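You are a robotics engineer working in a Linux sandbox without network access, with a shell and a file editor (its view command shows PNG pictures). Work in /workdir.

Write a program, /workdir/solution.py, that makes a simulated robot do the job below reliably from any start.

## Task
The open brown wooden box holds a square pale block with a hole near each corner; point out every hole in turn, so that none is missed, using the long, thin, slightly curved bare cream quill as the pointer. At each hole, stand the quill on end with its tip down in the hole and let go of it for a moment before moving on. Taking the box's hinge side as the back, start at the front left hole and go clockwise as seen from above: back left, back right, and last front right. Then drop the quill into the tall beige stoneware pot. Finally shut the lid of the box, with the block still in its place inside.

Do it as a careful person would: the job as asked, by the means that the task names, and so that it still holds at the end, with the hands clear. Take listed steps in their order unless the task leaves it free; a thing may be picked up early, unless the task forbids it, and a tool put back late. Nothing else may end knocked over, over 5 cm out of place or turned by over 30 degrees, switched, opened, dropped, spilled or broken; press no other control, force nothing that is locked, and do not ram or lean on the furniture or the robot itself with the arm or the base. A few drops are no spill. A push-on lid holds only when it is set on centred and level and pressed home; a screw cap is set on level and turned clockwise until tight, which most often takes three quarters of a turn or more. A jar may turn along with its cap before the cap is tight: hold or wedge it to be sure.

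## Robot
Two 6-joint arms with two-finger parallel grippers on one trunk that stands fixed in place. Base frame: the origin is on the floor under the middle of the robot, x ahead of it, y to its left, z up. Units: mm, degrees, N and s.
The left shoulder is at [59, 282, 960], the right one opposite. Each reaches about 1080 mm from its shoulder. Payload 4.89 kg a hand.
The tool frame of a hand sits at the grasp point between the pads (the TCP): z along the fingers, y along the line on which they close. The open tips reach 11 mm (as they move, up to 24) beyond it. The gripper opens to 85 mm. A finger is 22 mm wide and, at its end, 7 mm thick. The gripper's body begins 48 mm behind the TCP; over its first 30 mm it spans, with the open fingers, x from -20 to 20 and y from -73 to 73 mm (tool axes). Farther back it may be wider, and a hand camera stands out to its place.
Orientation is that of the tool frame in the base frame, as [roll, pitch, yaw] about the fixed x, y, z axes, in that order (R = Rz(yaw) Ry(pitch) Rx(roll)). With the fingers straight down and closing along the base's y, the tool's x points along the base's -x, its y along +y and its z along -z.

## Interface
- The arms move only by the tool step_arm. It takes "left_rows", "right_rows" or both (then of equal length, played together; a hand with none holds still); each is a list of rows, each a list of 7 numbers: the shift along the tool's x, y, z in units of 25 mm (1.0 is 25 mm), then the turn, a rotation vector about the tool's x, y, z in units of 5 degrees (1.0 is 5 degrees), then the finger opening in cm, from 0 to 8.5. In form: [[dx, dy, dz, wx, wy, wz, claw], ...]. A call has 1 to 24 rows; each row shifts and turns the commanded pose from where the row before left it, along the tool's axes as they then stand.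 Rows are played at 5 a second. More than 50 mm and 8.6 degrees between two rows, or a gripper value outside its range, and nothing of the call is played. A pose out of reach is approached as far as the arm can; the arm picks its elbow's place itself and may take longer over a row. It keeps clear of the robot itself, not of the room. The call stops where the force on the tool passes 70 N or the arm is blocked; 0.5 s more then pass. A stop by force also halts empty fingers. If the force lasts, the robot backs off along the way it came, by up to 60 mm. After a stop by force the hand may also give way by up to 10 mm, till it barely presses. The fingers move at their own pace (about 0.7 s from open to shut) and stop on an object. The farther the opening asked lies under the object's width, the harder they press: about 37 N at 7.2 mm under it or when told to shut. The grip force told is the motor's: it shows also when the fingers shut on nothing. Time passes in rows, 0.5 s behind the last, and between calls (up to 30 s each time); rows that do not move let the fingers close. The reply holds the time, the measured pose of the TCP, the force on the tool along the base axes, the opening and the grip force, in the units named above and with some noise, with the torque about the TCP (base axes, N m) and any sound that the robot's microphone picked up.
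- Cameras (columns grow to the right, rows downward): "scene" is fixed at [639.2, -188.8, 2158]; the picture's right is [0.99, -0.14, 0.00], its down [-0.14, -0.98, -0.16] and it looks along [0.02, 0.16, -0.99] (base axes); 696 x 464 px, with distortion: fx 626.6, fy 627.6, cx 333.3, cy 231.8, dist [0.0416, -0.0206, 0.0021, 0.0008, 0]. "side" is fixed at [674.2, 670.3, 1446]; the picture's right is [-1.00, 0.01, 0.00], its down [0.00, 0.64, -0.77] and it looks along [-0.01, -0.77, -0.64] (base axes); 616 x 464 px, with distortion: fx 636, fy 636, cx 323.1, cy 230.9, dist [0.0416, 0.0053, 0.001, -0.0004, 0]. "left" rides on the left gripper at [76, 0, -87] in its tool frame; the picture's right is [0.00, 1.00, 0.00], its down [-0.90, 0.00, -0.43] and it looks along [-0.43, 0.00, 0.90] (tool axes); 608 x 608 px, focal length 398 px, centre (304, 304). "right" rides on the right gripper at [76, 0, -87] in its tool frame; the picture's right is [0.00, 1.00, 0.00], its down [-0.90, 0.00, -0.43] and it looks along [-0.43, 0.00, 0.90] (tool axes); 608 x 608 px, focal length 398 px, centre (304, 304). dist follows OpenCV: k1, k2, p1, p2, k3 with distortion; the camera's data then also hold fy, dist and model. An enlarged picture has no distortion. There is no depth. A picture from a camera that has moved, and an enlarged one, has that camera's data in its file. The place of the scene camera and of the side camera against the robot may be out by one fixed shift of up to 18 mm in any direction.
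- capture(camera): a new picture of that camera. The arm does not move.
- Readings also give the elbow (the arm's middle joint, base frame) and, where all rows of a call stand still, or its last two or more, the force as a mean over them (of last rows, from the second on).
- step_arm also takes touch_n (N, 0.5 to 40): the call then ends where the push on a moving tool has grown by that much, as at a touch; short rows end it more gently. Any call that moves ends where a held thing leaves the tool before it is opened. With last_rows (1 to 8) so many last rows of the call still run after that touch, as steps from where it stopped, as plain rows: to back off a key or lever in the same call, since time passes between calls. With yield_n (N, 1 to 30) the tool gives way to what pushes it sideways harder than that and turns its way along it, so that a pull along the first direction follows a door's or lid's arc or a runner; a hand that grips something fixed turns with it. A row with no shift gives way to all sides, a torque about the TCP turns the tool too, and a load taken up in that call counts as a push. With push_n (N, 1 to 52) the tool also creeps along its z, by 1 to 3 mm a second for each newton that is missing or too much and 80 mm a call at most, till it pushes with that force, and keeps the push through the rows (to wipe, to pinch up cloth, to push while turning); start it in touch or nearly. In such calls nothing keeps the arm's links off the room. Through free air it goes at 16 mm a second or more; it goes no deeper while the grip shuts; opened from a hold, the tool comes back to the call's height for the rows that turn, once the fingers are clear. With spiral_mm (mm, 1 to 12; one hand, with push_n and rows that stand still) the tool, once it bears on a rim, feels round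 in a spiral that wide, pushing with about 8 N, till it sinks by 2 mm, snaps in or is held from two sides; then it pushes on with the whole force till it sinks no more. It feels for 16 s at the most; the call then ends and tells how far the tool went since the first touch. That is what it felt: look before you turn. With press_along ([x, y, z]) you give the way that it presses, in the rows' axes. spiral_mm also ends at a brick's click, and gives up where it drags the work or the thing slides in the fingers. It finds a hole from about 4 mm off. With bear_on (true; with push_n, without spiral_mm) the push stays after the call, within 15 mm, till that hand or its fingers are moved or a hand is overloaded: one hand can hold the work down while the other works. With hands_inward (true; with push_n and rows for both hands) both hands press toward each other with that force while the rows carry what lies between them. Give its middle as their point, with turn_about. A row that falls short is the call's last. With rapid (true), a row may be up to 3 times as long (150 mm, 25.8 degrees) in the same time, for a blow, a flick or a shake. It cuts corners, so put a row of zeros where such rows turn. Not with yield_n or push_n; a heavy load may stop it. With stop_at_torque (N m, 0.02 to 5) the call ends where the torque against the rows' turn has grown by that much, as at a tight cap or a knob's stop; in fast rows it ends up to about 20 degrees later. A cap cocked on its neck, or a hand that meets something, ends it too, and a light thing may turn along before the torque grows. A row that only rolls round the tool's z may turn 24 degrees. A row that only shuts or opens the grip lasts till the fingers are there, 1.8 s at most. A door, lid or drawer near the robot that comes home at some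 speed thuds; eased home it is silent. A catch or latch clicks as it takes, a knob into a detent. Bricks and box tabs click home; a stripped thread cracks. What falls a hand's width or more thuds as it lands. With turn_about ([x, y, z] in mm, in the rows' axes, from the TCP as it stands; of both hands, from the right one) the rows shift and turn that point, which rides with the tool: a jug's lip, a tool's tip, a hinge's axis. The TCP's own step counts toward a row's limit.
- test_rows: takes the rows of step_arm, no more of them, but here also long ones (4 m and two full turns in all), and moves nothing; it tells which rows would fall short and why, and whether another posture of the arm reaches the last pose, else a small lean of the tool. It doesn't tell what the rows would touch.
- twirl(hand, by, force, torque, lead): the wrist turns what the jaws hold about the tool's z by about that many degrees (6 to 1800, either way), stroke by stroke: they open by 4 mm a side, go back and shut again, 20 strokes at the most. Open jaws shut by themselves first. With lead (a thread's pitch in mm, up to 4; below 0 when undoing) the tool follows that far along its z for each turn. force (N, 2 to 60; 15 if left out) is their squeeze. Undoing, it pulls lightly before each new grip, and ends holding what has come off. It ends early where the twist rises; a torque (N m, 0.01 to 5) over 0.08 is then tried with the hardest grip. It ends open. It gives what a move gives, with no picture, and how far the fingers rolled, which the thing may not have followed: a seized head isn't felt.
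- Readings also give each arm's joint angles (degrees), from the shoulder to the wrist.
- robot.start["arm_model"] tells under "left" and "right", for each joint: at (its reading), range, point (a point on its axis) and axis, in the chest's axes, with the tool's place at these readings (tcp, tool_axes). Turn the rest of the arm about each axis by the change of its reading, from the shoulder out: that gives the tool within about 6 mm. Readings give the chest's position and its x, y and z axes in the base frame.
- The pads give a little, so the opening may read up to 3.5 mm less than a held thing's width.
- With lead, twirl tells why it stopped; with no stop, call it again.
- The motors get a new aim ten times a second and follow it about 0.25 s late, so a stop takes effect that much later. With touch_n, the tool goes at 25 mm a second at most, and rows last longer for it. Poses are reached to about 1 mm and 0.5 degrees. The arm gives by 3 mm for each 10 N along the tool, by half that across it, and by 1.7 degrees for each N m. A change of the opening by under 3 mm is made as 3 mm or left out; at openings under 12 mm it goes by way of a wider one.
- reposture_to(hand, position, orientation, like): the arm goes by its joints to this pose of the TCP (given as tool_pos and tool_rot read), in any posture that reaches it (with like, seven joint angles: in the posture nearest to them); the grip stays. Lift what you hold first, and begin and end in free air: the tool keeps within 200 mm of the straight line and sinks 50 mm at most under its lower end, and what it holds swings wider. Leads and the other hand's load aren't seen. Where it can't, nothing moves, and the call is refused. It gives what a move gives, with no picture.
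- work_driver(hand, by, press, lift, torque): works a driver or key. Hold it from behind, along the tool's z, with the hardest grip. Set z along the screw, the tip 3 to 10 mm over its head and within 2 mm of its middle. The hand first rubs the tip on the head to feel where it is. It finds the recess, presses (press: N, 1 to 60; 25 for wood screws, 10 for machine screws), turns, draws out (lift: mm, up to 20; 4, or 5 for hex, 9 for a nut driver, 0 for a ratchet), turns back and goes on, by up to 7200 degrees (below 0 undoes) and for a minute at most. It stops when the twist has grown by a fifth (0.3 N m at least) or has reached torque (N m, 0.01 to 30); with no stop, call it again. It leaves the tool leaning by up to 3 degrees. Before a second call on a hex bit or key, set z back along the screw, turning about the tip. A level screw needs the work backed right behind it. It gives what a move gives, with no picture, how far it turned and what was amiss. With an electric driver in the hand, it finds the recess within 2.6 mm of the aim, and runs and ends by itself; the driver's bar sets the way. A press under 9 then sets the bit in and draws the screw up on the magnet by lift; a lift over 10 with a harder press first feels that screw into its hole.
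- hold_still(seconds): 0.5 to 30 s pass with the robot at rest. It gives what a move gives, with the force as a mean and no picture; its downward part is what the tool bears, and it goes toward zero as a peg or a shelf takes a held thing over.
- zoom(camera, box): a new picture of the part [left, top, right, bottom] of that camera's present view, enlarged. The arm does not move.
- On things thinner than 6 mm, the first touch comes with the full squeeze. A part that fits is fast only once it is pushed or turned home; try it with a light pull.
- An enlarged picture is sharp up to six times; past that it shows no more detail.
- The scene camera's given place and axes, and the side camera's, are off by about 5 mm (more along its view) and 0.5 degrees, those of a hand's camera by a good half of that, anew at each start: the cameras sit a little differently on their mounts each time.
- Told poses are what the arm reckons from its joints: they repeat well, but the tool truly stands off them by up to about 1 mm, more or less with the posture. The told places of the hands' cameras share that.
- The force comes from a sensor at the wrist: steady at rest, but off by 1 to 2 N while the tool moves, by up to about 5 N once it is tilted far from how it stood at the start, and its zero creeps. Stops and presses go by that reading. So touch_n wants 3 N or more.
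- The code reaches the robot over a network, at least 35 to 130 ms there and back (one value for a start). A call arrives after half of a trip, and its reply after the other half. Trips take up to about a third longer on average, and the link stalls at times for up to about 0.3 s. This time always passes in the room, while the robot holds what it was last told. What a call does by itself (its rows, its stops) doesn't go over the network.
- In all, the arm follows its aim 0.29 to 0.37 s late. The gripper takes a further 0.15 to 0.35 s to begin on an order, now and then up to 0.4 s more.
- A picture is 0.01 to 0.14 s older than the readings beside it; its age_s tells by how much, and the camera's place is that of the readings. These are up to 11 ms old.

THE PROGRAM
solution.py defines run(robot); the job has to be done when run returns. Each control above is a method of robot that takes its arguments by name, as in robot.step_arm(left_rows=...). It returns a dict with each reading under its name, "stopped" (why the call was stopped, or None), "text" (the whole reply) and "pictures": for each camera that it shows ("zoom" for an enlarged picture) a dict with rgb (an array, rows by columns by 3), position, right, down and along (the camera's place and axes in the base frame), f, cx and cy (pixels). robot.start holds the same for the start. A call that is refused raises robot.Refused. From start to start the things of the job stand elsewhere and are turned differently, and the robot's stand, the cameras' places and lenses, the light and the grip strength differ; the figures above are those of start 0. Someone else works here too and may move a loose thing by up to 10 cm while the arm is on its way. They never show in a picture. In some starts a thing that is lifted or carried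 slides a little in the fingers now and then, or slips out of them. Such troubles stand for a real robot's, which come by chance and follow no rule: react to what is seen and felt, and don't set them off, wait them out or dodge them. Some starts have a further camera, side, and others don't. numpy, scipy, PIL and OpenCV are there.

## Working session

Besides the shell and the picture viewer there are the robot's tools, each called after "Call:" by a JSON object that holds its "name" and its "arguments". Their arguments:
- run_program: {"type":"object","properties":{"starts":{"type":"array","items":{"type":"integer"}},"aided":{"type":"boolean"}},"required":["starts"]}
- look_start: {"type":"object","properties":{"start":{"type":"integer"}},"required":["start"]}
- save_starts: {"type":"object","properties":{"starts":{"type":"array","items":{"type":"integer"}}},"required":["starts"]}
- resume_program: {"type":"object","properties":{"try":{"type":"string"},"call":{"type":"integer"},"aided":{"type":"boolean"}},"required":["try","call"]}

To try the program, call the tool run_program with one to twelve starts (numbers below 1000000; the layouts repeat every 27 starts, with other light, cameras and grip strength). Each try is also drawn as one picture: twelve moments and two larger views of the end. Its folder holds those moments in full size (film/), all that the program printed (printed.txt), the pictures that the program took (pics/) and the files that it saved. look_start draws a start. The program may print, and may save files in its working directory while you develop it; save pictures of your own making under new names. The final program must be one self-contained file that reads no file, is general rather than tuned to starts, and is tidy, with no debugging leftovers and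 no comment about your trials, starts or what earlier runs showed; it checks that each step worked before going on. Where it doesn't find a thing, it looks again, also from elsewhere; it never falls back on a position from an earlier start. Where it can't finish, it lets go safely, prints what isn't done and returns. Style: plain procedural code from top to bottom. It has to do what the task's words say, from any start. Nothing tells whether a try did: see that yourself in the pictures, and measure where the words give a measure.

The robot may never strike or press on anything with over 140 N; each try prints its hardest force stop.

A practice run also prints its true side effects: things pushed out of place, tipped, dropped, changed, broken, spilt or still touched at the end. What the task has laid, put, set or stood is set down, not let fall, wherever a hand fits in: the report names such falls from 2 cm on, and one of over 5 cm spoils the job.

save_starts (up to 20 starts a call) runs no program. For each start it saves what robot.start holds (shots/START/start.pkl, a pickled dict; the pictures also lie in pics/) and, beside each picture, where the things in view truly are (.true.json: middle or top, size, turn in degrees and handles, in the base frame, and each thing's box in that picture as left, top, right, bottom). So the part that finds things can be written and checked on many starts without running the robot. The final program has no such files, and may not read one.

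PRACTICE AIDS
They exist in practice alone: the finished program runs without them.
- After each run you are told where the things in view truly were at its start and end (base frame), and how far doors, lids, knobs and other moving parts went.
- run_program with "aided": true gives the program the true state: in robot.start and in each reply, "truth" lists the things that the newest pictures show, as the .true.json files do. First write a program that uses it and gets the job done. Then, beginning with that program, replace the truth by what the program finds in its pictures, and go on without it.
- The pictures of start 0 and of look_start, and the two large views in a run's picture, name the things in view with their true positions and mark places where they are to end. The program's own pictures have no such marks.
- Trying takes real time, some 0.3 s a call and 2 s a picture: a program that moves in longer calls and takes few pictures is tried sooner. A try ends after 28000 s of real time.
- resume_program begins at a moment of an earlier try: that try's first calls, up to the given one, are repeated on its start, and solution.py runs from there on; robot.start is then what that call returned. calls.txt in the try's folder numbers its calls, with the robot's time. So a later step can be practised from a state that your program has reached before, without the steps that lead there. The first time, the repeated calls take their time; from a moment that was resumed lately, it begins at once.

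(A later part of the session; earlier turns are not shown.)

```bash
cd /workdir; cat dev/p7_end.py; cat dev/p3_block.py
```

```text
# ---------------------------------------------------------------- the pot

def check_pot(hand):
    """See where the pot stands while this hand holds the quill over it; tells whether it is still where it was."""
    before, pose = S.pot, pot_watching_pose(OTHER[hand])
    if pose is not None:
        set_fingers(OTHER[hand], 85)
        travel(OTHER[hand], pose)
    if not (pose is not None and follow_pot(look(OTHER[hand])) or follow_pot(look(hand))) or norm(S.pot - before) > 20:
        lay_down("pot")
        find_pot()
        raise Trouble("the pot wasn't where it had been")
    return norm(S.pot - before) < 6


def leans_in_pot(view):
    """How long a piece of the quill the view shows running from the pot's floor up to its wall."""
    tip, seen = S.pot - (POT_HEIGHT - 10) * UP, []
    for x, y in compass(14):
        aside = np.array([x, y, 0]) * (POT_MOUTH - 2)
        quill = tip, axes(S.pot + aside - tip, aside)[:, [2, 0, 1]]
        seen.append(trace(view, quill, (14, 4, 8, 0), False, brightness).seen)
    DBG('inpot', view, np.array(seen))
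    return max(seen)


def seen_in_pot():
    hands = sorted(HANDS, key=lambda hand: norm(pose_of(hand)[0] - S.pot))
    for hand, offset in itertools.product(hands, ((-25, 0), (0, 25))):
        pose = viewing_pose(hand, S.pot + [*offset, 240], S.pot)
        if pose is not None:
            if norm(pose_of(OTHER[hand])[0] - S.pot) < 150:
                travel(OTHER[hand], S.home[OTHER[hand]])
            set_fingers(hand, 85)
            travel(hand, pose)
            if leans_in_pot(look_closely(hand, S.pot, 50)) > 80:
                return True
    return False


def drop_in_pot():
    """Lower the quill into the pot as far as the hand allows, and let it go."""
    if S.lost is not None and norm((S.lost - S.pot)[:2]) < 100 and seen_in_pot():
        return
    hand = fetch("pot")
    lift_out(hand)
    for _ in range(3):
        entry = pot_entry(hand, S.grasp)
        if entry is None:
            raise Trouble("the hand can't get at the pot")
        heading, tip = entry
        travel(hand, upright_pose(S.grasp, S.pot + 35 * UP, heading))
        if check_pot(hand):
            break
    tip[:2] = S.pot[:2]
    above, inside = upright_pose(S.grasp, S.pot + 25 * UP, heading), upright_pose(S.grasp, tip, heading)
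    glide(hand, above, step=10)
    glide(hand, inside, step=5, touch_n=3.5)
    say(hand, 'pot', held_quill()[0] - tip, tip)
    if held_quill()[0][2] > tip[2] + 40:
        glide(hand, above, step=10)
        lay_down(None)
        raise Trouble("the quill doesn't go into the pot")
    S.holder, S.lost = None, tip
    set_fingers(hand, PICK_OPENING)
    play(hand, [], rest=3)
    glide(hand, shifted(pose_of(hand), 50 * UP - 20 * pose_of(hand)[1][:, 2]), step=10)
    if not seen_in_pot():
        raise Trouble("the quill isn't seen in the pot")


# ---------------------------------------------------------------- the lid

def knob_pose(angle, lean, gap=0.0):
    """The tool's pose with the knob between the finger tips. The hand turns with the lid as far as the bench allows."""
    orientation = S.box[1] @ turn([0, 180 - min(90 - angle + lean, 70), 0])
    return place(lid_frame(angle), KNOB + [0, 0, gap + 0.15 * abs(lean)]) - 14 * orientation[:, 2], orientation


def behind_lid(lean):
    """The poses just above the lid's edge and beside its knob, both well behind its face."""
    beside = knob_pose(S.lid, lean, 8)
    return shifted(beside, -36 * lid_frame(S.lid)[1][:, 0]), beside


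def lid_is_shut(hand):
    """Whether both cameras see the lid's knob where it is with the lid down."""
    knob = place(lid_frame(0), KNOB)
    post_watcher(hand)
    post_watcher(OTHER[hand])
    around, votes = np.indices((29, 29, 41)).transpose(1, 2, 3, 0).reshape(29 * 29, 41, 3) - [14, 14, 10], []
    for view in (look(hand), look(OTHER[hand])):
        shade, reach = np.log(smoothed(view, knob, 2.0)[..., 1] + 6), 11 * view.focal[0] / norm(knob - view.told[0])
        brighter = shade - np.max([moved(shade, u * reach) for u in compass(10)], 0)
        votes.append(np.nan_to_num(sample(brighter, project(view, knob + around)), nan=-1).ravel())
        DBG('knobview', view)
    best = np.sum(votes, 0).argmax()
    DBG('knobseen', around.reshape(-1, 3)[best], np.array(votes)[:, best])
    return np.min(votes, 0)[best] > 0.2 and around.reshape(-1, 3)[best, 2] < 6


def shut_lid():
    """Take the lid by its knob and lead it down."""
    hands = nearest_hands(S.box[0])
    if S.lid < 45:
        if lid_is_shut(hands[0]):
            return
        if measure_box([look(hand) for hand in HANDS], range(48, 106, 3))[1] < 0.5:
            S.lid = 0.0
            raise Trouble("the lid is seen neither shut nor open")
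    check_box(hands[1])
    if norm(local(S.box, S.block[0])[:2]) > 25:
        raise Trouble("the block isn't in its place")
    if S.lid > LID_UPRIGHT + 4:
        swing_lid(LID_UPRIGHT)
    choices = [(hand, lean) for hand in hands for lean in range(-4, 25, 2)
               if all(solve_arm(hand, shifted(pose, 6 * S.box[1][:, 0])) is not None for pose in behind_lid(lean))]
    if not choices:
        raise Trouble("no hand can get at the lid's knob")
    hand, lean = choices[0]
    set_fingers(hand, 30)
    travel(hand, behind_lid(lean)[0])
    post_watcher(OTHER[hand])
    if measure_box([look(hand), look(OTHER[hand])], S.lid + np.arange(-12, 13, 3))[1] < 0.5:
        raise Trouble("the lid isn't where it was")
    above, beside = behind_lid(lean)
    glide(hand, above, step=8)
    if glide(hand, beside, step=3, touch_n=4):
        glide(hand, above, step=8)
        raise Trouble("the fingers touch the lid's edge")
    start = S.lid - 2
    glide(hand, knob_pose(start, lean), step=3, rest=2)
    set_fingers(hand, 9)
    say(hand, 'knob', lean)
    try:
        if not 10 < S.reading[hand + "_gripper_width"] < 14:
            raise Trouble("the fingers missed the knob")
        S.lid = 0.0
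        play(hand, [knob_pose(angle, lean) for angle in np.arange(start - 3, 12, -3)])
        say(hand, 'low')
        play(hand, [knob_pose(angle, lean) for angle in np.arange(12, -4, -1)], rest=0, touch_n=5)
        say(hand, 'down', pose_of(hand)[0] - knob_pose(0, lean)[0])
    finally:
        set_fingers(hand, 30)
        glide(hand, shifted(pose_of(hand), 45 * unit(0.8 * UP - pose_of(hand)[1][:, 2])), step=10)
    if not lid_is_shut(hand):
        raise Trouble("the lid isn't seen to be shut")


# ---------------------------------------------------------------- the job

def take_stock():
    """After a mishap: find out whether the quill is still in the fingers."""
    hand, S.holder = S.holder, None
    if hand is not None:
        play(hand, [], rest=3)
        if holds(hand):
            S.holder = hand
        else:
            S.lost = place(compose(pose_of(hand), S.grasp), [60, 0, 0])
            glide(hand, raised(hand, pose_of(hand), 40), step=15)
            set_fingers(hand, PICK_OPENING)


def attempt(step, *arguments):
    """Try the step till it works, or till the same trouble keeps coming back."""
    troubles = []
    while True:
        try:
            if troubles:
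                take_stock()
            return step(*arguments)
        except Trouble as trouble:
            print("Trouble:", trouble)
            TROUBLE(step.__name__, trouble)
            troubles.append(str(trouble))
            if len(troubles) == 14 or str(trouble) not in (SLIPPED, SHIFTED, MISSED) and troubles.count(str(trouble)) == 3:
                raise


def put_away():
    if S.holder is not None:
        lay_down(None)


def withdraw():
    """Lay down the quill if it is still held, and take both hands back."""
    for step in [(put_away,)] + [(travel, hand, S.home[hand]) for hand in HANDS]:
        try:
            attempt(*step)
        except Exception as trouble:
            print("The hands couldn't be cleared (%s)." % trouble)


def run(robot):
    begin(robot)
    steps = [("finding the box", find_box), ("finding the pot", find_pot)]
    steps += [("pointing out the %s hole" % name, point_out, number) for number, name in enumerate(HOLE_NAMES)]
    steps += [("dropping the quill into the pot", drop_in_pot), ("shutting the lid", shut_lid)]
    try:
        while steps:
            attempt(*steps[0][1:])
            DBG('done', steps[0][0], S.reading['t'])
            steps.pop(0)
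        print("Done.")
    except Exception as trouble:
        print("Not done (%s): %s." % (trouble, ", ".join(step[0] for step in steps)))
    withdraw()


# ---------------------------------------------------------------- the block and its holes

def round_openings(view, frame, half, radius, step):
    """Centres of the dark round openings of that radius in the frame's plane, the clearest first."""
    image, grid = top_view(view, frame, half, step)
    grey = cv2.GaussianBlur(np.nan_to_num(image.mean(2)) + 8, (0, 0), 1.0)
    shade, size = np.log(grey), radius / step
    rises = [moved(shade, u * (size + 3.2)) - moved(shade, u * (size - 3.2)) for u in compass(16)]
    score = np.tanh(np.sort(rises, 0)[2:10] / 0.4).mean(0)
    centres, rays, radii = [], compass(48), size + np.arange(-5.2, 5.2, 0.2)
    for i, j in peaks(cv2.GaussianBlur(score, (0, 0), 1.0), 8, 16, 0.12):
        spokes = np.array([i, j])[:, None, None] + rays.T[:, :, None] * radii
        edge = radii[np.gradient(ndimage.map_coordinates(grey, spokes, mode="nearest"), axis=1).argmax(1)]
        fit = optimize.least_squares(lambda c: rays @ c[:2] + c[2] - edge, [0, 0, size], loss="cauchy", f_scale=0.4)
        RAW.append((grid[i, j], score[i, j], np.median(np.abs(fit.fun)), fit.x[2] * step))
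        if np.median(np.abs(fit.fun)) < 0.42 and abs(fit.x[2] / size - 1) < 0.1:
            centres.append(grid[i, j] + frame[1][:, :2] @ fit.x[:2] * step)
    return np.reshape(centres, (-1, 3))


def spot_block(view):
    """Likely frames of the block: places where four dark dots make a square of the right size."""
    image, grid = top_view(view, *footprint(view, S.table + BLOCK_TOP), 1.0)
    shade = cv2.GaussianBlur(np.log(image.mean(2) + 8), (0, 0), 1.0)
    dots = np.nan_to_num(np.min([moved(shade, 6 * u) for u in compass(8)], 0) - shade, nan=-1)
    dots = ndimage.maximum_filter(np.tanh(dots / 0.3), 3)
    spins = [turn(yaw * UP) for yaw in range(-45, 45, 3)]
    scores = np.array([np.sort([moved(dots, hole) for hole in HOLES @ spin.T], 0)[:2].mean(0) for spin in spins])
    scores = ndimage.gaussian_filter(scores, 1, mode="nearest")
    RAW.extend((grid[i, j], scores[:, i, j].max()) for i, j in peaks(scores.max(0), 3, 40, 0.0))
    return [(grid[i, j], spins[scores[:, i, j].argmax()]) for i, j in peaks(scores.max(0), 2, 40, 0.35)]


def spot_pot(view):
    return round_openings(view, *footprint(view, S.table + POT_HEIGHT), POT_MOUTH, 1.25)


def sight_holes(view, doubt):
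    """The holes seen in the view, as {number: place}, taking the block to be within the doubt (mm)."""
    spots, holes = round_openings(view, S.block, [26 + doubt] * 2, HOLE_RADIUS, 0.25), place(S.block, HOLES)
    best = {}
    for spot, hole in itertools.product(spots, holes):
        if norm(spot - hole) < doubt:
            gaps = norm(spots[:, None] - (holes + spot - hole))
            found = {k: spots[gaps[:, k].argmin()] for k in range(4) if gaps[:, k].min() < 1 + 0.1 * doubt}
            best = max(best, found, key=len)
    return best


def move_block(block):
    """Take the block, and the box with it, to be in this place."""
    S.box, S.block = compose(block, compose(inverse(S.block), S.box)), block


def adjust():
    """Fit the block's place and the errors of the hand cameras' mounts to all sightings of holes."""
    def unpack(x):
        return (S.block[0] + x[:3], S.block[1] @ turn(x[3] * UP)), dict(zip(HANDS, x[4:].reshape(2, 6)))

    def misfit(x):
        block, mounts = unpack(x)
        parts = [x[4:] / np.tile([2.5, 2.5, 2.5, 0.3, 0.3, 0.3], 2)]
        for view, numbers, pixels, weight in S.sightings:
            scale = norm(block[0] - view.told[0]) / view.focal[0]
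            seen = project(view, place(block, HOLES[numbers]), lens_frame(view, mounts[view.camera]))
            parts.append(((seen - pixels) * scale * weight / 0.4).ravel())
        return np.concatenate(parts + [[(block[0][2] - BENCH_HEIGHT - BLOCK_TOP) / 4]])

    fit = optimize.least_squares(misfit, np.r_[np.zeros(4), S.mount["left"], S.mount["right"]], loss="soft_l1", f_scale=2)
    block, mounts = unpack(fit.x)
    move_block(block)
    S.table = block[0][2] - BLOCK_TOP
    S.mount.update(mounts)


def follow_block(view):
    """Correct the block's place by the holes in the view: it lies loose and may have been nudged."""
    found = sight_holes(view, 8)
    if len(found) >= 2:
        model, seen = HOLES[list(found)], local(S.block, np.array(list(found.values())))
        a, b = model - model.mean(0), seen - seen.mean(0)
        spin = turn(np.degrees(np.arctan2(np.cross(a, b)[:, 2].sum(), (a * b).sum())) * UP)
        S.block = compose(S.block, (seen.mean(0) - spin @ model.mean(0), spin))
    return len(found) >= 2


def outline_merit(view, image, corners):
    """How well the outline around these corners parts dark wood inside from paler things outside."""
    hull = cv2.convexHull(project(view, corners).astype(np.float32))[:, 0]
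    sides, scale = np.roll(hull, -1, 0) - hull, view.focal[0] / norm(corners.mean(0) - view.told[0])
    points = hull[:, None] + np.linspace(0.04, 0.96, 20)[:, None] * sides[:, None]
    outward = 1.3 * scale * unit(sides[:, None, ::-1] * [1, -1] + 1e-6)
    step = np.nan_to_num(sample(image, points + outward) - sample(image, points - outward))
    return np.tanh(np.maximum(step, -0.2)).mean(1) @ norm(sides) / scale / 500


def measure_box(views, angles, quarters=(0,)):
    """Fit the box and the angle of its lid to the views; the hinge may lie so many quarter turns farther round."""
    images = [smoothed(view, S.block[0], 0.9) for view in views]
    images = [(view, paleness(image) / 0.12, np.log(image.mean(2) + 6) / 0.5) for view, image in zip(views, images)]
    cube = np.array(list(itertools.product((0, 1), repeat=3)))
    mouth = [*BOX_WALL - BOX_HALF, BOX_HEIGHT - 1] + cube * [*2 * (BOX_HALF - BOX_WALL), 0]
    lid = [0.5 - LID_LENGTH, 0.5 - BOX_HALF[1], 0.5] + cube * [LID_LENGTH - 5, 2 * BOX_HALF[1] - 1, LID_THICKNESS - 1]

    def frame(state):
        return compose(S.box, (np.array([*state[:2], 0.0]), turn(state[2] * UP)))

    def merit(state):
        outlines = place(frame(state), mouth), place(lid_frame(state[3], frame(state)), lid)
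        return np.mean([outline_merit(view, light, outlines[0]) * (state[3] > 45) + outline_merit(view, pale, outlines[1])
                        for view, pale, light in images])

    shifts = np.vstack([[0, 0], 3 * compass(6), 6 * compass(10)])
    states = [np.array([*shift, 90.0 * quarter, angle]) for quarter in quarters for angle in angles for shift in shifts]
    state = max(states, key=merit)
    for step in (2.0, 2.0, 1.0, 1.0, 0.5):
        state = max(state + step * np.array(list(itertools.product((0, -1, 1), repeat=4))) * [1, 1, 0.6, 1], key=merit)
    quality = merit(state)
    DBG('box', *views, state, quality)
    RAW.append([round(float(max(merit(s) for s in states if s[2] == 90 * q)), 2) for q in quarters])
    S.box, S.lid = frame(state), state[3]
    return round(state[2] / 90), quality


def watching_pose(hand):
    """Where this hand's camera looks into the box from the side while the other hand works."""
    for aside, height in ((250, 285), (275, 305), (300, 330), (200, 330)):
        eye = place(S.block, [-50, -S.arms[hand].sign * aside, height])
        pose = viewing_pose(hand, eye, S.block[0] + 60 * UP, 70)
        if pose is not None:
            return pose
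    return None


def close_pose(hand):
    """Where the camera sees the holes from as near, and with the hand turned, as it will be at work."""
    for heading, slant in itertools.product(sorted(range(-45, 46, 15), key=abs), (45, 55)):
        ahead = level(heading_of(S.box[1][:, 0]) + heading)
        orientation = axes(ahead * np.sin(np.radians(slant)) - UP * np.cos(np.radians(slant)), -UP)
        pose = place(S.block, [10, 0, 0]) - 112 * ahead + 135 * UP - orientation @ LENS, orientation
        if is_free(hand, pose, S.opening[hand], (15, 10, 0, 0)):
            return pose
    return None


def take_sighting(hand, pose, weight):
    """Look at the holes from the pose and learn from them; tells whether they were seen."""
    if pose is None:
        return False
    travel(hand, pose)
    view = look_closely(hand, place(S.block, HOLES), 22)
    found = sight_holes(view, 18)
    DBG('cal', hand, view, found)
    if len(found) >= 2:
        S.sightings.append((view, list(found), project(view, np.array(list(found.values()))), weight))
        adjust()
    return len(found) >= 2


def overviews(first=None):
    """Pictures of the bench from above, taken from one place after another, the first over the given point."""
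    nearby = [] if first is None else [("left" if first[1] > 0 else "right", first[0] - 40, first[1], 40, 0)]
    for hand, x, y, ahead, roll in nearby + list(LOOKOUTS):
        eye = np.array([x, y, S.table + 420])
        pose = viewing_pose(hand, eye, eye + [ahead, 0, -420], roll)
        if pose is not None and hand != S.holder:
            travel(hand, pose)
            DBG('over', look(hand))
            yield look(hand)


def find_block():
    """The block's frame, with x turned away from the robot."""
    before = S.block
    for view in overviews():
        for block in spot_block(view):
            S.block = block
            found = len(sight_holes(look_closely(view.camera, place(block, HOLES), 15), 6)) >= 3
            S.block = before
            if found:
                return block
    raise Trouble("the block with the holes isn't found")


def find_box():
    """Find the block, learn from its holes how the hand cameras are mounted, and measure the box around it."""
    S.block = find_block()
    S.box, S.sightings, views = shifted(S.block, -BLOCK_TOP * UP), [], []
    for hand in HANDS:
        seen = 0
        for offset, roll in (((-70, 60, 340), 0), ((-60, 200, 300), -60), ((-40, 100, 300), 150)):
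            eye = S.block[0] + np.array(offset) * [1, -S.arms[hand].sign, 1]
            if take_sighting(hand, viewing_pose(hand, eye, S.block[0] + 25 * UP, roll), 1):
                seen += 1
                views.append(look(hand))
        if seen < 2:
            raise Trouble("the %s camera doesn't see the holes" % hand)
    quarters, quality = measure_box(views, range(75, 106, 3), range(4))
    if quality < 0.6:
        raise Trouble("the open box isn't seen around the block")
    S.block = S.block[0], S.block[1] @ turn(90 * quarters * UP)
    S.sightings = [(view, (np.array(numbers) + quarters) % 4, *rest) for view, numbers, *rest in S.sightings]
    for hand in HANDS[::-1]:
        set_fingers(hand, PICK_OPENING)
        take_sighting(hand, close_pose(hand), 3)
        take_sighting(hand, watching_pose(hand), 3)
        set_fingers(hand, 85)
    DBG('block', S.block[0], heading_of(S.block[1][:, 0]), S.mount['left'], S.mount['right'])


def post_watcher(watcher):
    """Put this hand's camera where it looks into the box from the side."""
    pose = watching_pose(watcher)
    if pose is None:
        raise Trouble("the %s camera can't be placed to watch" % watcher)
    set_fingers(watcher, 85)
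    if norm(pose[0] - pose_of(watcher)[0]) > 15:
        travel(watcher, pose)


def check_box(watcher):
    """See that the box stands where it did; if it doesn't, find it again and tell so."""
    post_watcher(watcher)
    if follow_block(look_closely(watcher, place(S.block, HOLES), 22)):
        return
    DBG('noblock', look(watcher))
    before, (middle, spin) = S.block, find_block()
    quarters = round((heading_of(before[1][:, 0]) - heading_of(spin[:, 0])) / 90)
    move_block((middle, spin @ turn(90 * quarters * UP)))
    if S.standing is not None:
        S.standing = compose(S.block, compose(inverse(before), S.standing))
    post_watcher(watcher)
    if norm(S.block[0] - before[0]) > 6:
        raise Trouble("the box has been moved")


def follow_pot(view):
    """Correct the pot's place by its mouth in the view; tells whether it is seen near where it was."""
    found = round_openings(view, (np.array([*S.pot[:2], S.table + POT_HEIGHT]), np.eye(3)), [160, 160], POT_MOUTH, 1.25)
    DBG('pot', view, found, S.pot)
    if len(found):
        S.pot = found[norm(found - S.pot).argmin()]
    return len(found) > 0


def pot_watching_pose(hand):
    """Where this hand's camera looks into the pot from its own side."""
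    for aside, ahead, height in itertools.product((200, 280, 360, 440), (-40, -120, -200), (260, 330)):
        eye = S.pot + [ahead, -S.arms[hand].sign * aside, height]
        pose = viewing_pose(hand, eye, S.pot + 20 * UP, 70, other_balls(hand))
        if pose is not None and route(hand, pose) is not None:
            return pose
    return None


def find_pot():
    """Find the pot's mouth, and make sure of its height by seeing it from a second place."""
    for view in overviews():
        for mouth in spot_pot(view):
            S.pot, hand = mouth, view.camera
            eye = lens_frame(view)[0]
            for aside in (130, -130):
                pose = viewing_pose(hand, (eye + mouth) / 2 * [1, 1, 0] + [-90, aside, eye[2]], mouth, 0)
                if pose is not None:
                    travel(hand, pose)
                    if follow_pot(look(hand)) and norm(S.pot - mouth) < 6:
                        return
                    S.pot = mouth
            S.pot = None
    raise Trouble("the pot isn't found")
```

```bash
cd /workdir; cat dev/mk.sh; cat dev/dbg.py; cat dev/stub.py; cat /tmp/stub19.py | cut -c1-220; ls -t /tmp/*.py | head; sed -n 135,200p runs/044_start60019/calls.txt | cut -c1-160
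```

```text
#!/bin/bash
cd /workdir; cat dev/p[0-9]_*.py dev/dbg.py "$@" > solution.py; python3 -c "import ast;ast.parse(open('solution.py').read())"


# ---- development helpers
import pickle
np.set_printoptions(precision=2,suppress=True,linewidth=200)
def keep(name,v):
    cv2.imwrite(name+'.png',v.rgb[:,:,::-1]);pickle.dump(dict(view=vars(v),reading={k:x for k,x in S.reading.items() if k not in('pictures','arm_model','text')},mount=S.mount,opening=S.opening),open(name+'.pkl','wb'));return v
def truth(r,name):
    for x in r.get('truth',[]):
        if x['name']==name:return x
def qtruth(cams=('left','right','side','scene')):
    for c in cams:
        t=truth(S.robot.capture(camera=c),'curved long quill')
        if t:return t
def qframe(t):
    R=turn([0,0,t['yaw']]);R=R@turn([0,0,180])@turn([0,0,0]);x=-R[:,0];R=turn([0,0,t['yaw']])@turn([180,0,0])
    return np.array(t['centre'])-R@[60,1.5,0],R
def aided_world(r):
    h=np.array(truth(r,'first jig hole')['top'])+[19,-19,0]
    S.box=(np.array([h[0],h[1],760.]),np.eye(3));S.block=(np.array([h[0],h[1],783.]),np.eye(3))
    S.pot=np.array([*truth(r,'stoneware feather pot')['centre'][:2],885.])
def say(h,*a):
    r=S.reading;LOG(*a,'|',h,'F',r[h+'_force'],'w',r[h+'_gripper_width'],r[h+'_grasp_force'])
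def tool(az,th,roll=0): return turn([0,0,az])@turn([0,180-th,0])@turn([0,0,roll])
_n=[0]
def DBG(tag,*a):
    vs=[x for x in a if isinstance(x,SimpleNamespace) and hasattr(x,'rgb')]
    names=[]
    for v in vs:
        _n[0]+=1;names.append('%03d_%s'%(_n[0],tag))
        if hasattr(S.robot,'capture'):keep(names[-1],v)
    LOG(tag,*[n[:3] for n in names],*[(list(x) if isinstance(x,dict) else x) for x in a if not(isinstance(x,SimpleNamespace) and hasattr(x,'rgb'))])
def keep(name,v):
    st={k:x for k,x in vars(S).items() if k not in('robot','reading','views','sightings','arms')}
    cv2.imwrite(name+'.png',v.rgb[:,:,::-1]);pickle.dump(dict(view=vars(v),reading={k:x for k,x in S.reading.items() if k not in('pictures','arm_model','text')},state=st),open(name+'.pkl','wb'));return v
def overlay(v,Q=None,tr=None):
    im=(255*(v.rgb[:,:,::-1]/255.)**.7).astype(np.uint8).copy()
    if Q is not None:
        s=np.arange(0,121,4.);P=place(Q,quill_line(s));n=unit(np.cross(Q[1][:,0],P-lens_frame(v)[0]))*np.interp(s,QUILL_X,QUILL_RADIUS)[:,None]
        for u in project(v,np.vstack([P+n,P-n])):cv2.circle(im,tuple(np.round(u*8).astype(int).clip(-9999,9999)),7,(255,255,0),-1,cv2.LINE_AA,3)
    if tr is not None:
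        for m in tr.marks:cv2.circle(im,tuple(np.round(project(v,m[1])*8).astype(int)),8 if 0<m[0]<120 else 20,(0,0,255),-1,cv2.LINE_AA,3)
    return im
RAW=[]

def LOG(*a):
    a=[round(float(x),2) if isinstance(x,(float,np.floating)) else x for x in a]
    if hasattr(S.robot,'capture'):
        with open('log.txt','a') as f:print('%.0f'%S.reading['t'],*a,file=f)
    else:print(*a)
def TROUBLE(step,t):
    LOG('TROUBLE',step,t)
    if hasattr(S.robot,'capture'):
        for c in S.views:
            if c!='scene':DBG('trouble',view_of(S.robot.capture(camera=c)['pictures'][c],c))
        q=qtruth();LOG('TRUTH',q and (q['centre'],q['yaw'],q['tilt']))
"""python3 dev/stub.py START [state.pkl] > stub: defines resume(robot) that rebuilds S for a resumed try"""
import sys,pickle,base64,zlib
from types import SimpleNamespace
d=pickle.load(open(f'/workdir/shots/{sys.argv[1]}/start.pkl','rb'))
base={k:d[k] for k in('arm_model','chest position')}
st=pickle.load(open(sys.argv[2],'rb'))['state'] if len(sys.argv)>2 else {}
blob=base64.b64encode(zlib.compress(pickle.dumps((base,st)))).decode()
print(f'''
def resume(robot):
    import base64,zlib
    base,st=pickle.loads(zlib.decompress(base64.b64decode("{blob}")))
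    r=robot.hold_still(seconds=0.5)
    pics={{c:robot.capture(camera=c)['pictures'][c] for c in HANDS}}
    begin(SimpleNamespace(start={{**r,**base,'pictures':pics}}))
    S.robot=robot
    vars(S).update(st)
    S.opening={{h:float(round(r[h+'_gripper_width'])) if r[h+'_gripper_width']<84 else 85.0 for h in HANDS}}
''')

def resume(robot):
    import base64,zlib
    base,st=pickle.loads(zlib.decompress(base64.b64decode("eJzNVmtsFFUUHrrdPghgQR4ClRrUUnlZqJBGkJlkIwNs3FAeLTZLy+zubWfa3Z3tzkxtawsN0tINg9X0CikJWKAoEIImKFFpMmtNUKMkQiMkREQwIUbAtgSJYKHemTsz3W132TQx0fujPXO+e8757pnz3dnG5Pf2j
    r=robot.hold_still(seconds=0.5)
    pics={c:robot.capture(camera=c)['pictures'][c] for c in HANDS}
    begin(SimpleNamespace(start={**r,**base,'pictures':pics}))
    S.robot=robot
    vars(S).update(st)
    S.opening={h:float(round(r[h+'_gripper_width'])) if r[h+'_gripper_width']<84 else 85.0 for h in HANDS}

/tmp/y.py
/tmp/stub19.py
/tmp/e5.py
/tmp/e4.py
/tmp/u.py
/tmp/_all.py
/tmp/t.py
/tmp/stub3002.py
/tmp/e3.py
/tmp/e2.py
135 275.7 s step_arm
136 277.7 s step_arm
137 279.8 s step_arm
138 283.1 s step_arm
139 283.2 s zoom
140 283.2 s zoom
141 285.6 s step_arm
142 287.1 s step_arm
143 289.4 s step_arm
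144 291.6 s step_arm
145 293.1 s step_arm
146 297.6 s step_arm
147 297.6 s zoom
148 302.2 s step_arm
149 303.9 s step_arm
150 305.9 s step_arm
151 309.2 s step_arm
152 311.3 s step_arm
153 312.4 s step_arm
154 312.4 s zoom
155 312.5 s zoom
156 312.6 s zoom
157 318.1 s step_arm
158 323.2 s step_arm
159 323.2 s capture
160 325.1 s zoom
161 329.7 s step_arm
162 335.0 s step_arm
163 340.7 s step_arm
164 346.2 s step_arm
165 349.8 s step_arm
166 351.9 s step_arm
167 353.4 s step_arm
168 356.9 s step_arm
169 357.0 s zoom
170 361.6 s step_arm
171 363.5 s step_arm
172 365.6 s step_arm
173 368.9 s step_arm
174 371.1 s step_arm
175 372.4 s step_arm
176 372.4 s zoom
177 372.5 s zoom
178 375.3 s step_arm
179 379.8 s step_arm
180 379.9 s zoom
181 383.1 s step_arm
182 383.2 s zoom
183 388.8 s step_arm
184 391.1 s step_arm
185 391.2 s zoom
186 397.1 s step_arm
187 399.2 s step_arm
188 399.2 s zoom
189 405.7 s step_arm
190 410.0 s step_arm
191 412.8 s step_arm
192 412.9 s zoom
193 412.9 s zoom
194 415.4 s step_arm
195 419.6 s step_arm
196 419.6 s zoom
197 422.8 s step_arm
198 422.8 s zoom
199 429.3 s step_arm
200 431.6 s step_arm
```

```bash
cd /workdir; cat dev/p2_cam.py; cat dev/p4_quillsee.py
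```

```text
# ---------------------------------------------------------------- cameras

def view_of(picture, camera):
    if camera in HANDS:
        told = compose(pose_of(camera), (LENS, LENS_AXES))
    else:
        told = np.array(picture["position"], float), axes(picture["along"], np.array(picture["right"], float))
    dist = picture.get("dist")
    arms = np.vstack([arm_balls(hand, joints_of(hand), S.opening[hand])[0] for hand in HANDS])
    return SimpleNamespace(rgb=np.asarray(picture["rgb"]), camera=camera, told=told, arms=arms,
                           dist=None if dist is None else np.array(dist),
                           focal=np.array([picture["f"], picture.get("fy") or picture["f"]]),
                           centre=np.array([picture["cx"], picture["cy"]]))


def lens_frame(view, mount=None):
    """The camera's pose with the error of its mount taken out."""
    mount = S.mount[view.camera] if mount is None else mount
    return compose(view.told, (mount[:3], turn(mount[3:])))


def project(view, points, frame=None):
    seen = local(frame or lens_frame(view), points)
    flat = seen[..., :2] / np.maximum(seen[..., 2:], 1)
    if view.dist is not None:
        k1, k2, p1, p2, k3 = view.dist
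        x, y = np.clip(flat[..., 0], -1.2, 1.2), np.clip(flat[..., 1], -1.2, 1.2)
        r = x * x + y * y
        gain = 1 + r * (k1 + r * (k2 + r * k3))
        flat = np.stack([x * gain + 2 * p1 * x * y + p2 * (r + 2 * x * x),
                         y * gain + 2 * p2 * x * y + p1 * (r + 2 * y * y)], -1)
    return flat * view.focal + view.centre - 0.5


def sample(image, pixels):
    pixels = pixels.astype(np.float32)
    return cv2.remap(image, pixels[..., 0], pixels[..., 1], cv2.INTER_LINEAR, borderValue=(np.nan,) * 4)


def smoothed(view, point, grain):
    """The picture with details finer than the grain (mm at that point) blurred away."""
    sigma = grain * view.focal[0] / norm(point - view.told[0])
    return cv2.GaussianBlur(view.rgb.astype(np.float32), (0, 0), max(sigma, 0.3))


def paleness(image):
    """High on cream, low on brown wood, and nearly blind to the wood's grain."""
    shade = np.log(image + 6)
    return shade[..., 1] - 0.8 * shade[..., 0]


def brightness(image):
    return np.log(image.mean(-1) + 8) / 2


def top_view(view, frame, half, step):
    """The picture redrawn on the frame's plane, with rows along its x, and the place of each pixel."""
    x, y = (np.arange(-h, h + step / 2, step) for h in half)
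    grid = place(frame, np.stack(np.meshgrid(x, y, [0.0], indexing="ij"), -1)[:, :, 0])
    return sample(smoothed(view, frame[0], 0.45 * step), project(view, grid)), grid


def footprint(view, height):
    """The middle and half size of the part of the bench that the view shows at the height."""
    x, y = np.meshgrid(np.arange(450, 1101, 25.0), np.arange(-700, 701, 25.0))
    points = np.column_stack([x.ravel(), y.ravel(), np.full(x.size, height)])
    pixels = project(view, points)
    points = points[np.all((pixels > 0) & (pixels < view.rgb.shape[1::-1]), 1)]
    if len(points) == 0:
        return (np.array([750.0, 0, height]), np.eye(3)), np.array([100.0, 100.0])
    return ((points.min(0) + points.max(0)) / 2, np.eye(3)), np.ptp(points, axis=0)[:2] / 2 + 25


def moved(image, shift):
    """At each pixel, the value found the given rows and columns farther on."""
    matrix = np.float32([[1, 0, shift[1]], [0, 1, shift[0]]])
    return cv2.warpAffine(image, matrix, image.shape[1::-1], flags=cv2.WARP_INVERSE_MAP | cv2.INTER_LINEAR,
                          borderMode=cv2.BORDER_REPLICATE)


def compass(count):
    angles = np.arange(count) * 2 * np.pi / count
    return np.column_stack([np.cos(angles), np.sin(angles)])


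def peaks(score, count, apart, least):
    score, found = np.nan_to_num(score, nan=-9.0), []
    while len(found) < count and score.max() > least:
        i, j = np.unravel_index(score.argmax(), score.shape)
        found.append((i, j))
        score[max(i - apart, 0):i + apart + 1, max(j - apart, 0):j + apart + 1] = -9
    return found


def look(camera):
    S.views[camera] = view_of(S.robot.capture(camera=camera)["pictures"][camera], camera)
    return S.views[camera]


def look_closely(camera, points, margin):
    """An enlarged picture of the points, with a margin in mm around them."""
    whole = S.views[camera]
    if camera in HANDS:
        whole = SimpleNamespace(**{**vars(whole), "told": compose(pose_of(camera), (LENS, LENS_AXES))})
    points = np.atleast_2d(points)
    pixels = project(whole, points)
    border = margin * whole.focal[0] / norm(points - whole.told[0]).min()
    size = np.array(whole.rgb.shape[1::-1], float)
    share = np.clip(((np.ptp(pixels, axis=0) + 2 * border) / size).max(), 1 / 6, 1)
    if share > 0.9:
        return look(camera)
    corner = np.clip((pixels.min(0) + pixels.max(0) - share * size) / 2, 0, size * (1 - share))
    box = [int(v) for v in (*corner, *(corner + share * size))]
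    return view_of(S.robot.zoom(camera=camera, box=box)["pictures"]["zoom"], camera)


def viewing_pose(hand, eye, target, roll=0.0, others=None):
    """A free pose with the camera at the eye and the target in its picture, rolled about as asked; else None.

    With no roll the camera is on the robot's side of the fingers; 90 puts it on the arm's outer side.
    """
    arm = S.arms[hand]
    inward = unit((arm.base - eye) * [1, 1, 0])
    for more, lean in sorted(itertools.product(range(-165, 181, 15), (0, 12, 24)), key=lambda c: abs(c[0]) + 2 * c[1]):
        aimed = axes(target - eye, -turn(arm.sign * (roll + more) * UP) @ inward)[:, [1, 0, 2]] * [-1, 1, 1]
        aimed = turn(lean * np.cross(UP, inward)) @ aimed
        pose = compose((eye, aimed), inverse((LENS, LENS_AXES)))
        seen = local((eye, aimed), target)
        if seen[1] < 0.06 * seen[2] and is_free(hand, pose, S.opening[hand], (60, 30, 25, 30), others):
            return pose
    return None


def begin(robot):
    """Read the arms' model and the first pictures; nothing is known yet of where the things are."""
    vars(S).clear()
    start = robot.start
    S.robot, S.reading = robot, start
    S.arms = {hand: read_arm(start, hand) for hand in HANDS}
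    S.opening = {hand: 85.0 for hand in HANDS}
    S.home = {hand: (S.arms[hand].base + [410, -60 * S.arms[hand].sign, 170], turn([0, 180, 0])) for hand in HANDS}
    S.views = {camera: view_of(picture, camera) for camera, picture in start["pictures"].items()}
    S.mount = {camera: np.zeros(6) for camera in S.views}
    S.sightings = []                                # holes as the hand cameras have seen them
    S.table, S.lid = BENCH_HEIGHT, LID_UPRIGHT      # first guesses, till they are measured
    S.box = S.block = S.pot = None                  # frames of the box and the block's top; the middle of the pot's mouth
    S.holder, S.grasp = None, None                  # the hand that holds the quill, and the quill's pose in it
    S.standing = S.hole = None                      # the standing quill's pose, and its hole
    S.worker = "left"                               # the hand that was last at the standing quill
    S.lost, S.misses = None, 0                      # where the quill was when it got away; grips missed in a row
    S.doubtful = S.unsure = False                   # whether the held, or the standing, quill has to be measured anew
    S.bias = {hand: np.zeros(3) for hand in HANDS}  # how far off their seen places the holes have been felt


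# ---------------------------------------------------------------- seeing the quill
#
# What is known of the quill is kept as marks (station, point, direction, doubt): the quill's middle line at that
# station lies level with the point along the direction, to within the doubt.

def hidden(view, points):
    """Which points the box, the pot, the block or a hand hide from the view."""
    eye = lens_frame(view)[0]
    rays, lengths = unit(eye - points), norm(eye - points)
    probes = points[:, None] + rays[:, None] * np.arange(2, 130, 3.0)[:, None]
    covered = (room_distance(probes.reshape(-1, 3)).reshape(len(points), -1) < 0.5).any(1)
    balls = view.arms[norm(view.arms[:, :3] - eye) > view.arms[:, 3] + 20]
    offsets = balls[None, :, :3] - points[:, None]
    nearest = np.clip((offsets * rays[:, None]).sum(2), 0, lengths[:, None])
    return covered | (norm(offsets - nearest[..., None] * rays[:, None]) < balls[:, 3]).any(1)


def trace(view, quill, spread, with_ends=True, tone=paleness):
    """Look for the quill in the view, up to spread = (tip, bow, cut end, lengthwise) mm off its guessed pose.

    Gives its marks, ends and widths, and how many mm of it lie open to the view, are seen, and are seen to be pale.
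    """
    step, eye, axis = 0.2, lens_frame(view)[0], quill[1][:, 0]
    stations = np.arange(-spread[3] - 5, QUILL_LENGTH + spread[3] + 5, 0.5)
    points = place(quill, quill_line(stations))
    across = unit(np.cross(axis, points - eye))
    middle = int((1.3 * max(spread[0], spread[2]) + spread[1] + 5) / step)
    offsets = np.arange(-middle, middle + 1) * step
    image = tone(smoothed(view, points[len(points) // 2], 0.2))
    sharp = sample(image, project(view, points[:, None] + offsets[:, None] * across[:, None]))
    strip = ndimage.convolve1d(sharp, np.full(7, 1 / 7), axis=0)

    # A bar has an edge on either side; one that is paler than its ground counts most.
    rise = np.nan_to_num(np.roll(strip, -3, 1) - np.roll(strip, 3, 1))
    radii = np.interp(stations, QUILL_X, np.maximum(QUILL_RADIUS, 1.4))
    rows, columns = np.arange(len(stations))[:, None], np.arange(len(offsets))
    reach = np.round(radii / step).astype(int)[:, None]
    left, right = rise[rows, (columns - reach) % len(offsets)], -rise[rows, (columns + reach) % len(offsets)]
    bar = np.tanh(np.maximum(np.minimum(left, right), 0.4 * np.minimum(np.abs(left), np.abs(right))) / 0.04)

    share, bow = stations / QUILL_LENGTH, quill_line(stations)[:, 1] / max(QUILL_BOW)
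    shapes = np.array(list(itertools.product(*(np.arange(-s, s + 0.01, d) for s, d in zip(spread, (0.5, 1.0, 0.5))))))
    curves = np.round(shapes @ np.array([1 - share, bow, share])[:, ::6] / step).astype(int) + middle
    weight = ((stations > 0) & (stations < QUILL_LENGTH))[::6]
    best = shapes[(bar[rows[::6, 0], curves] @ weight).argmax()]
    curve = np.round(best @ [1 - share, bow, share] / step).astype(int) + middle

    # Each edge is then placed by itself.
    bands = [curve[:, None] + sign * reach + np.arange(-4, 5) for sign in (-1, 1)]
    edges = [band[rows[:, 0], np.abs(rise[rows, band]).argmax(1)] for band in bands]
    centres = points + across * ((offsets[edges[0]] + offsets[edges[1]]) / 2)[:, None]
    strength = bar[rows, curve[:, None] + np.arange(-2, 3)].max(1)
    in_view = np.isfinite(strip[rows[:, 0], curve]) & ~hidden(view, centres)

    # An end counts only where it shows against an even ground.
    ground = np.nan_to_num(np.mean([sharp[rows, curve[:, None] + sign * np.arange(14, 19)] for sign in (-1, 1)], (0, 2)))
    paler = np.nan_to_num(sharp[rows, curve[:, None] + np.arange(-3, 4)].mean(1) - ground)
    contrast, ends, slide = np.abs(paler), {}, 0.0
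    for station, inward in ((QUILL_LENGTH, -1), (0.0, 1)) if with_ends else ():
        places = np.flatnonzero(np.abs(stations - station) <= spread[3])
        inner, outer = (places[:, None] + sign * inward * np.arange(1, 9) for sign in (1, -1))
        drop = contrast[inner].mean(1) - contrast[outer].mean(1)
        even = np.abs(ground[inner].mean(1) - ground[outer].mean(1)) < 0.6 * drop
        last = [np.sum(strength[i::-inward][3:33] > 0.6) < 4 for i in places]
        drop *= even & last & in_view[inner].all(1) & in_view[outer].all(1)
        if drop.max() > 0.04:
            end = places[drop.argmax()]
            point = points[end] + across[end] * offsets[curve[end]]
            slant = abs(axis @ unit(point - eye))
            ends[station] = point + inward * axis * QUILL_RADIUS[0] * slant / np.sqrt(1.05 - slant ** 2)
            slide = (ends[station] - points[end]) @ axis + stations[end] - station

    on_quill = in_view & (stations - slide > 2) & (stations - slide < QUILL_LENGTH - 2)
    found = on_quill & (strength > 0.45)
    marks = [(stations[i] - slide, centres[i], unit(np.cross(axis, centres[i] - eye)), 0.35 / strength[i])
             for i in np.flatnonzero(found) if i % 4 == 0]
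    marks += [(station, point, unit(np.cross(np.cross(axis, point - eye), point - eye)), 0.4)
              for station, point in ends.items()]
    return SimpleNamespace(marks=marks, ends=ends, stations=stations[found] - slide,
                           widths=(edges[1] - edges[0])[found] * step, seen=found.sum() / 2, open=on_quill.sum() / 2,
                           pale=(found & (paler > 0.08)).sum() / 2)


def ties(station, point, doubts, directions=np.eye(3)):
    return [(station, point, direction, doubt) for direction, doubt in zip(directions.T, doubts)]


def fit_quill(marks, guess):
    """The quill's pose that suits the marks best."""
    stations, points, directions, doubts = (np.array(column) for column in zip(*marks))
    share, arch = stations / QUILL_LENGTH, max(QUILL_BOW)
    blend = np.column_stack([1 - share, quill_line(stations)[:, 1] / arch, share])

    def misfit(x):
        tip, bow, end = x.reshape(3, 3)
        shape = [(norm(end - tip) - QUILL_LENGTH) / 0.5, (norm(bow) - arch) / 0.4, bow @ unit(end - tip) / 0.1]
        return np.r_[((blend @ x.reshape(3, 3) - points) * directions).sum(1) / doubts, shape]

    start = np.r_[guess[0], arch * guess[1][:, 1], place(guess, [QUILL_LENGTH, 0, 0])]
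    rough = optimize.least_squares(misfit, start, loss="soft_l1").x
    tip, bow, end = optimize.least_squares(misfit, rough, loss="cauchy", f_scale=1.5).x.reshape(3, 3)
    return tip, axes(end - tip, bow)[:, [2, 0, 1]]


def measure_quill(views, guess, spread, known, with_ends=True):
    """The quill's pose from the views and the marks known beforehand, and what each view showed of it."""
    loose = [mark for station in (0, 60, 120) for mark in ties(station, place(guess, quill_line(station)), [15] * 3)]
    quill = guess
    for reach in (spread, (2, 1, 2, max(spread[3] / 2, 3)), (1, 1, 1, 3)):
        traces = [trace(view, quill, reach, with_ends) for view in views]
        marks = [mark for t in traces if t.seen > 12 for mark in t.marks]
        quill = fit_quill(marks + known + loose, quill)
    return quill, traces


def spot_quill(view, frame, half):
    """Likely frames of the quill lying in the frame's plane: bare pale lines as long as it is, the clearest first."""
    image, grid = top_view(view, frame, half, 1.0)
    pale = cv2.GaussianBlur(paleness(image), (0, 0), 0.8)
    size = int(norm(pale.shape))
    headings, scores = np.arange(0, 180, 4), []
    for heading in headings:
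        matrix = cv2.getRotationMatrix2D((pale.shape[1] / 2, pale.shape[0] / 2), -float(heading), 1)
        matrix[:, 2] += (size - np.array(pale.shape[::-1])) / 2
        strip = cv2.blur(np.nan_to_num(cv2.warpAffine(pale, matrix, (size, size), borderValue=np.nan), nan=2), (1, 7))
        left, right, far_left, far_right = (np.roll(strip, n, 1) for n in (5, -5, 16, -16))
        ridge = np.tanh(np.maximum(strip - np.maximum(left, right) - 0.02, 0) / 0.07)
        vane = np.minimum(np.maximum(np.abs(left - far_left), np.abs(right - far_right)) + np.abs(left - right), 0.2) / 0.2
        body = cv2.blur(cv2.dilate(ridge * (1 - 0.4 * vane), np.ones((1, 5))), (3, 110))
        beyond = cv2.blur(cv2.dilate(ridge, np.ones((1, 7))), (3, 14))
        score = body - 0.3 * (np.roll(beyond, 72, 0) + np.roll(beyond, -72, 0))
        scores.append(cv2.warpAffine(score, matrix, pale.shape[::-1], flags=cv2.WARP_INVERSE_MAP | cv2.INTER_LINEAR))
    found = []
    for i, j in peaks(np.max(scores, 0) * (grid[..., 0] < S.box[0][0] + CLUTTER), 4, 30, 0.45):
        spin = frame[1] @ turn(headings[np.argmax([score[i, j] for score in scores])] * UP)
        found.append((grid[i, j] - spin @ [QUILL_LENGTH / 2, 1.5, 0], spin))
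        RAW.append((grid[i, j], np.max(scores, 0)[i, j]))
    return found


def reversed_quill(quill):
    return compose(quill, (np.array([QUILL_LENGTH, 0, 0]), turn([0, 180, 0])))


def lying_on(height):
    return [(station, (height + 1.9) * UP, UP, 0.3) for station in (0, 60, 120)]


def shape_error(seen, reverse=False):
    """How far the widths that were seen are from the quill's, in mm."""
    stations = QUILL_LENGTH - seen.stations if reverse else seen.stations
    misfit = seen.widths - 2 * np.interp(stations, QUILL_X, QUILL_RADIUS)
    return np.abs(misfit - np.clip(np.median(misfit), -0.3, 0.3)).mean()


def identify_quill(view, guess):
    """The quill's pose if it is the quill that lies on the bench near the guess; else None.

    Among the feathers behind the box only a shaft with both its ends in sight will do.
    """
    quill, (seen,) = measure_quill([view], guess, (7, 5, 7, 12), lying_on(S.table))
    if seen.seen > 60 and shape_error(seen, True) < shape_error(seen):
        quill, (seen,) = measure_quill([view], reversed_quill(quill), (2, 1, 2, 6), lying_on(S.table))
    slack = [abs((point - place(quill, quill_line(station))) @ quill[1][:, 0]) for station, point in seen.ends.items()]
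    DBG('ident', view, place(quill, [60, 1.5, 0]), heading_of(quill[1][:, 0]), seen.seen, seen.open, np.array(slack), seen.seen > 5 and round(shape_error(seen), 2))
    if seen.seen < 95 or not slack or max(slack) > 3:
        return None
    beside_box = place(quill, [60, 0, 0])[0] < S.box[0][0] + FREE_STRIP[1] + 20
    return quill if shape_error(seen) < (0.34 if len(slack) == 2 else 0.25 * beside_box) else None


def pale_lines(view, point):
    """A picture that is near 1 on pale bars as wide as the quill would be at the point, and 0 elsewhere."""
    pale = paleness(smoothed(view, point, 0.7))
    reach = 4.5 * view.focal[0] / norm(point - view.told[0])
    ridge = np.max([pale - np.maximum(moved(pale, u * reach), moved(pale, -u * reach)) for u in compass(12)[:6]], 0)
    return np.tanh(np.maximum(ridge - 0.02, 0) / 0.07).astype(np.float32)


def by_hinge(points, within):
    """Which points lie along the gap under the open lid, where the bench shows through as a pale line."""
    return norm((local(S.box, points) - HINGE)[:, ::2]) < within


def spot_fallen(views, middle):
    """Likely frames of the quill in any position around the middle: pale lines on which the views agree."""
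    step, corner = 2.0, np.array([middle[0] - 150, middle[1] - 170, S.table + 2])
    grid = corner + step * np.indices((150, 170, 80)).transpose(1, 2, 3, 0).reshape(150 * 170, 80, 3)
    votes = [np.nan_to_num(sample(pale_lines(view, middle), project(view, grid))) for view in views]
    votes = np.sort(votes, 0)[:-1].mean(0).ravel()
    strong = np.argsort(-votes)[:20000]
    points = grid.reshape(-1, 3)[strong]
    strong = strong[(room_distance(points) > 0.5) & ~by_hinge(points, 12)]
    volume = np.zeros(len(votes))
    volume[strong] = votes[strong]
    volume = ndimage.maximum_filter(volume.reshape(150, 170, 80), 2)
    a, b = grid.reshape(-1, 3)[np.random.default_rng(0).choice(strong[:3000], (2, 60000))]
    a, b = (ends[np.abs(norm(a - b) - 70) < 40][:15000] for ends in (a, b))
    lines = (a + b)[:, None] / 2 + unit(b - a)[:, None] * np.arange(-110, 111, step)[:, None]
    along = ndimage.map_coordinates(volume, np.moveaxis((lines - corner) / step + 0.5, -1, 0), order=1)
    scores, found = ndimage.uniform_filter1d(along, int(QUILL_LENGTH / step), mode="constant"), []
    centres, best = lines[np.arange(len(lines)), scores.argmax(1)], scores.max(1)
    while len(found) < 5 and best.max() > 0.12:
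        centre, axis = centres[best.argmax()], unit(b - a)[best.argmax()]
        RAW.append((centre, axis, best.max()))
        found.append((centre - axis * QUILL_LENGTH / 2, axes(axis, np.array([0.3, 0.2, 1]))[:, [2, 0, 1]]))
        best[(norm(np.cross(centres - centre, axis)) < 8) & (np.abs(unit(b - a) @ axis) > 0.95)] = 0
    return found


def seated(number):
    """The guessed pose of the quill standing in the hole, and the marks that the hole gives."""
    hole = place(S.block, HOLES[number])
    marks = ties(0, hole - HOLE_DEPTH * UP, [1.2, 1.2, 0.6]) + ties(HOLE_DEPTH, hole, [0.8, 0.8, 1])
    return (hole - HOLE_DEPTH * UP, axes(UP, S.block[1][:, 1])[:, [2, 0, 1]]), marks


def identify_fallen(views, guess, spread, known):
    """How surely the views show the quill near the guess, and its pose, with the lower end taken for its tip."""
    quill, traces = measure_quill(views, guess if guess[1][2, 0] > 0 else reversed_quill(guess), spread, known)
    points = quill_balls(quill)[:, :3]
    traces = [t for t, view in zip(traces, views) if abs(quill[1][:, 0] @ unit(view.told[0] - points[6])) < 0.985]
    DBG('fallen', place(quill, [60, 1.5, 0]), quill[1][:, 0], [(float(t.seen), float(t.open), float(t.pale), list(t.ends)) for t in traces], room_distance(points).min(), points[:, 2].min() - S.table)
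    resting = min(room_distance(points).min(), points[:, 2].min() - S.table) < 8
    other_thing = points[6, 0] > S.box[0][0] + CLUTTER or by_hinge(points, 22).mean() > 0.6
    if other_thing or not resting or sum(t.seen > 45 for t in traces) < 3:
        return 0.0, quill
    ends = sum(len(t.ends) for t in traces)
    return sum(t.seen + t.pale for t in traces) / sum(t.open for t in traces) + 0.1 * min(ends, 4), quill


def fallen_in(views, middle):
    """The quill's pose if the views show it around the middle, in a hole or in any other position; else None."""
    found = [identify_fallen(views, guess, (6, 6, 6, 16), []) for guess in spot_fallen(views, middle)]
    if norm(middle - S.block[0]) < 100:
        found += [identify_fallen(views, guess, (3, 6, 30, 4), known) for guess, known in map(seated, range(4))]
    merit, quill = max(found + [(0.0, None)], key=lambda pair: pair[0])
    RAW.append(found)
    return quill if merit > 1.7 else None
```

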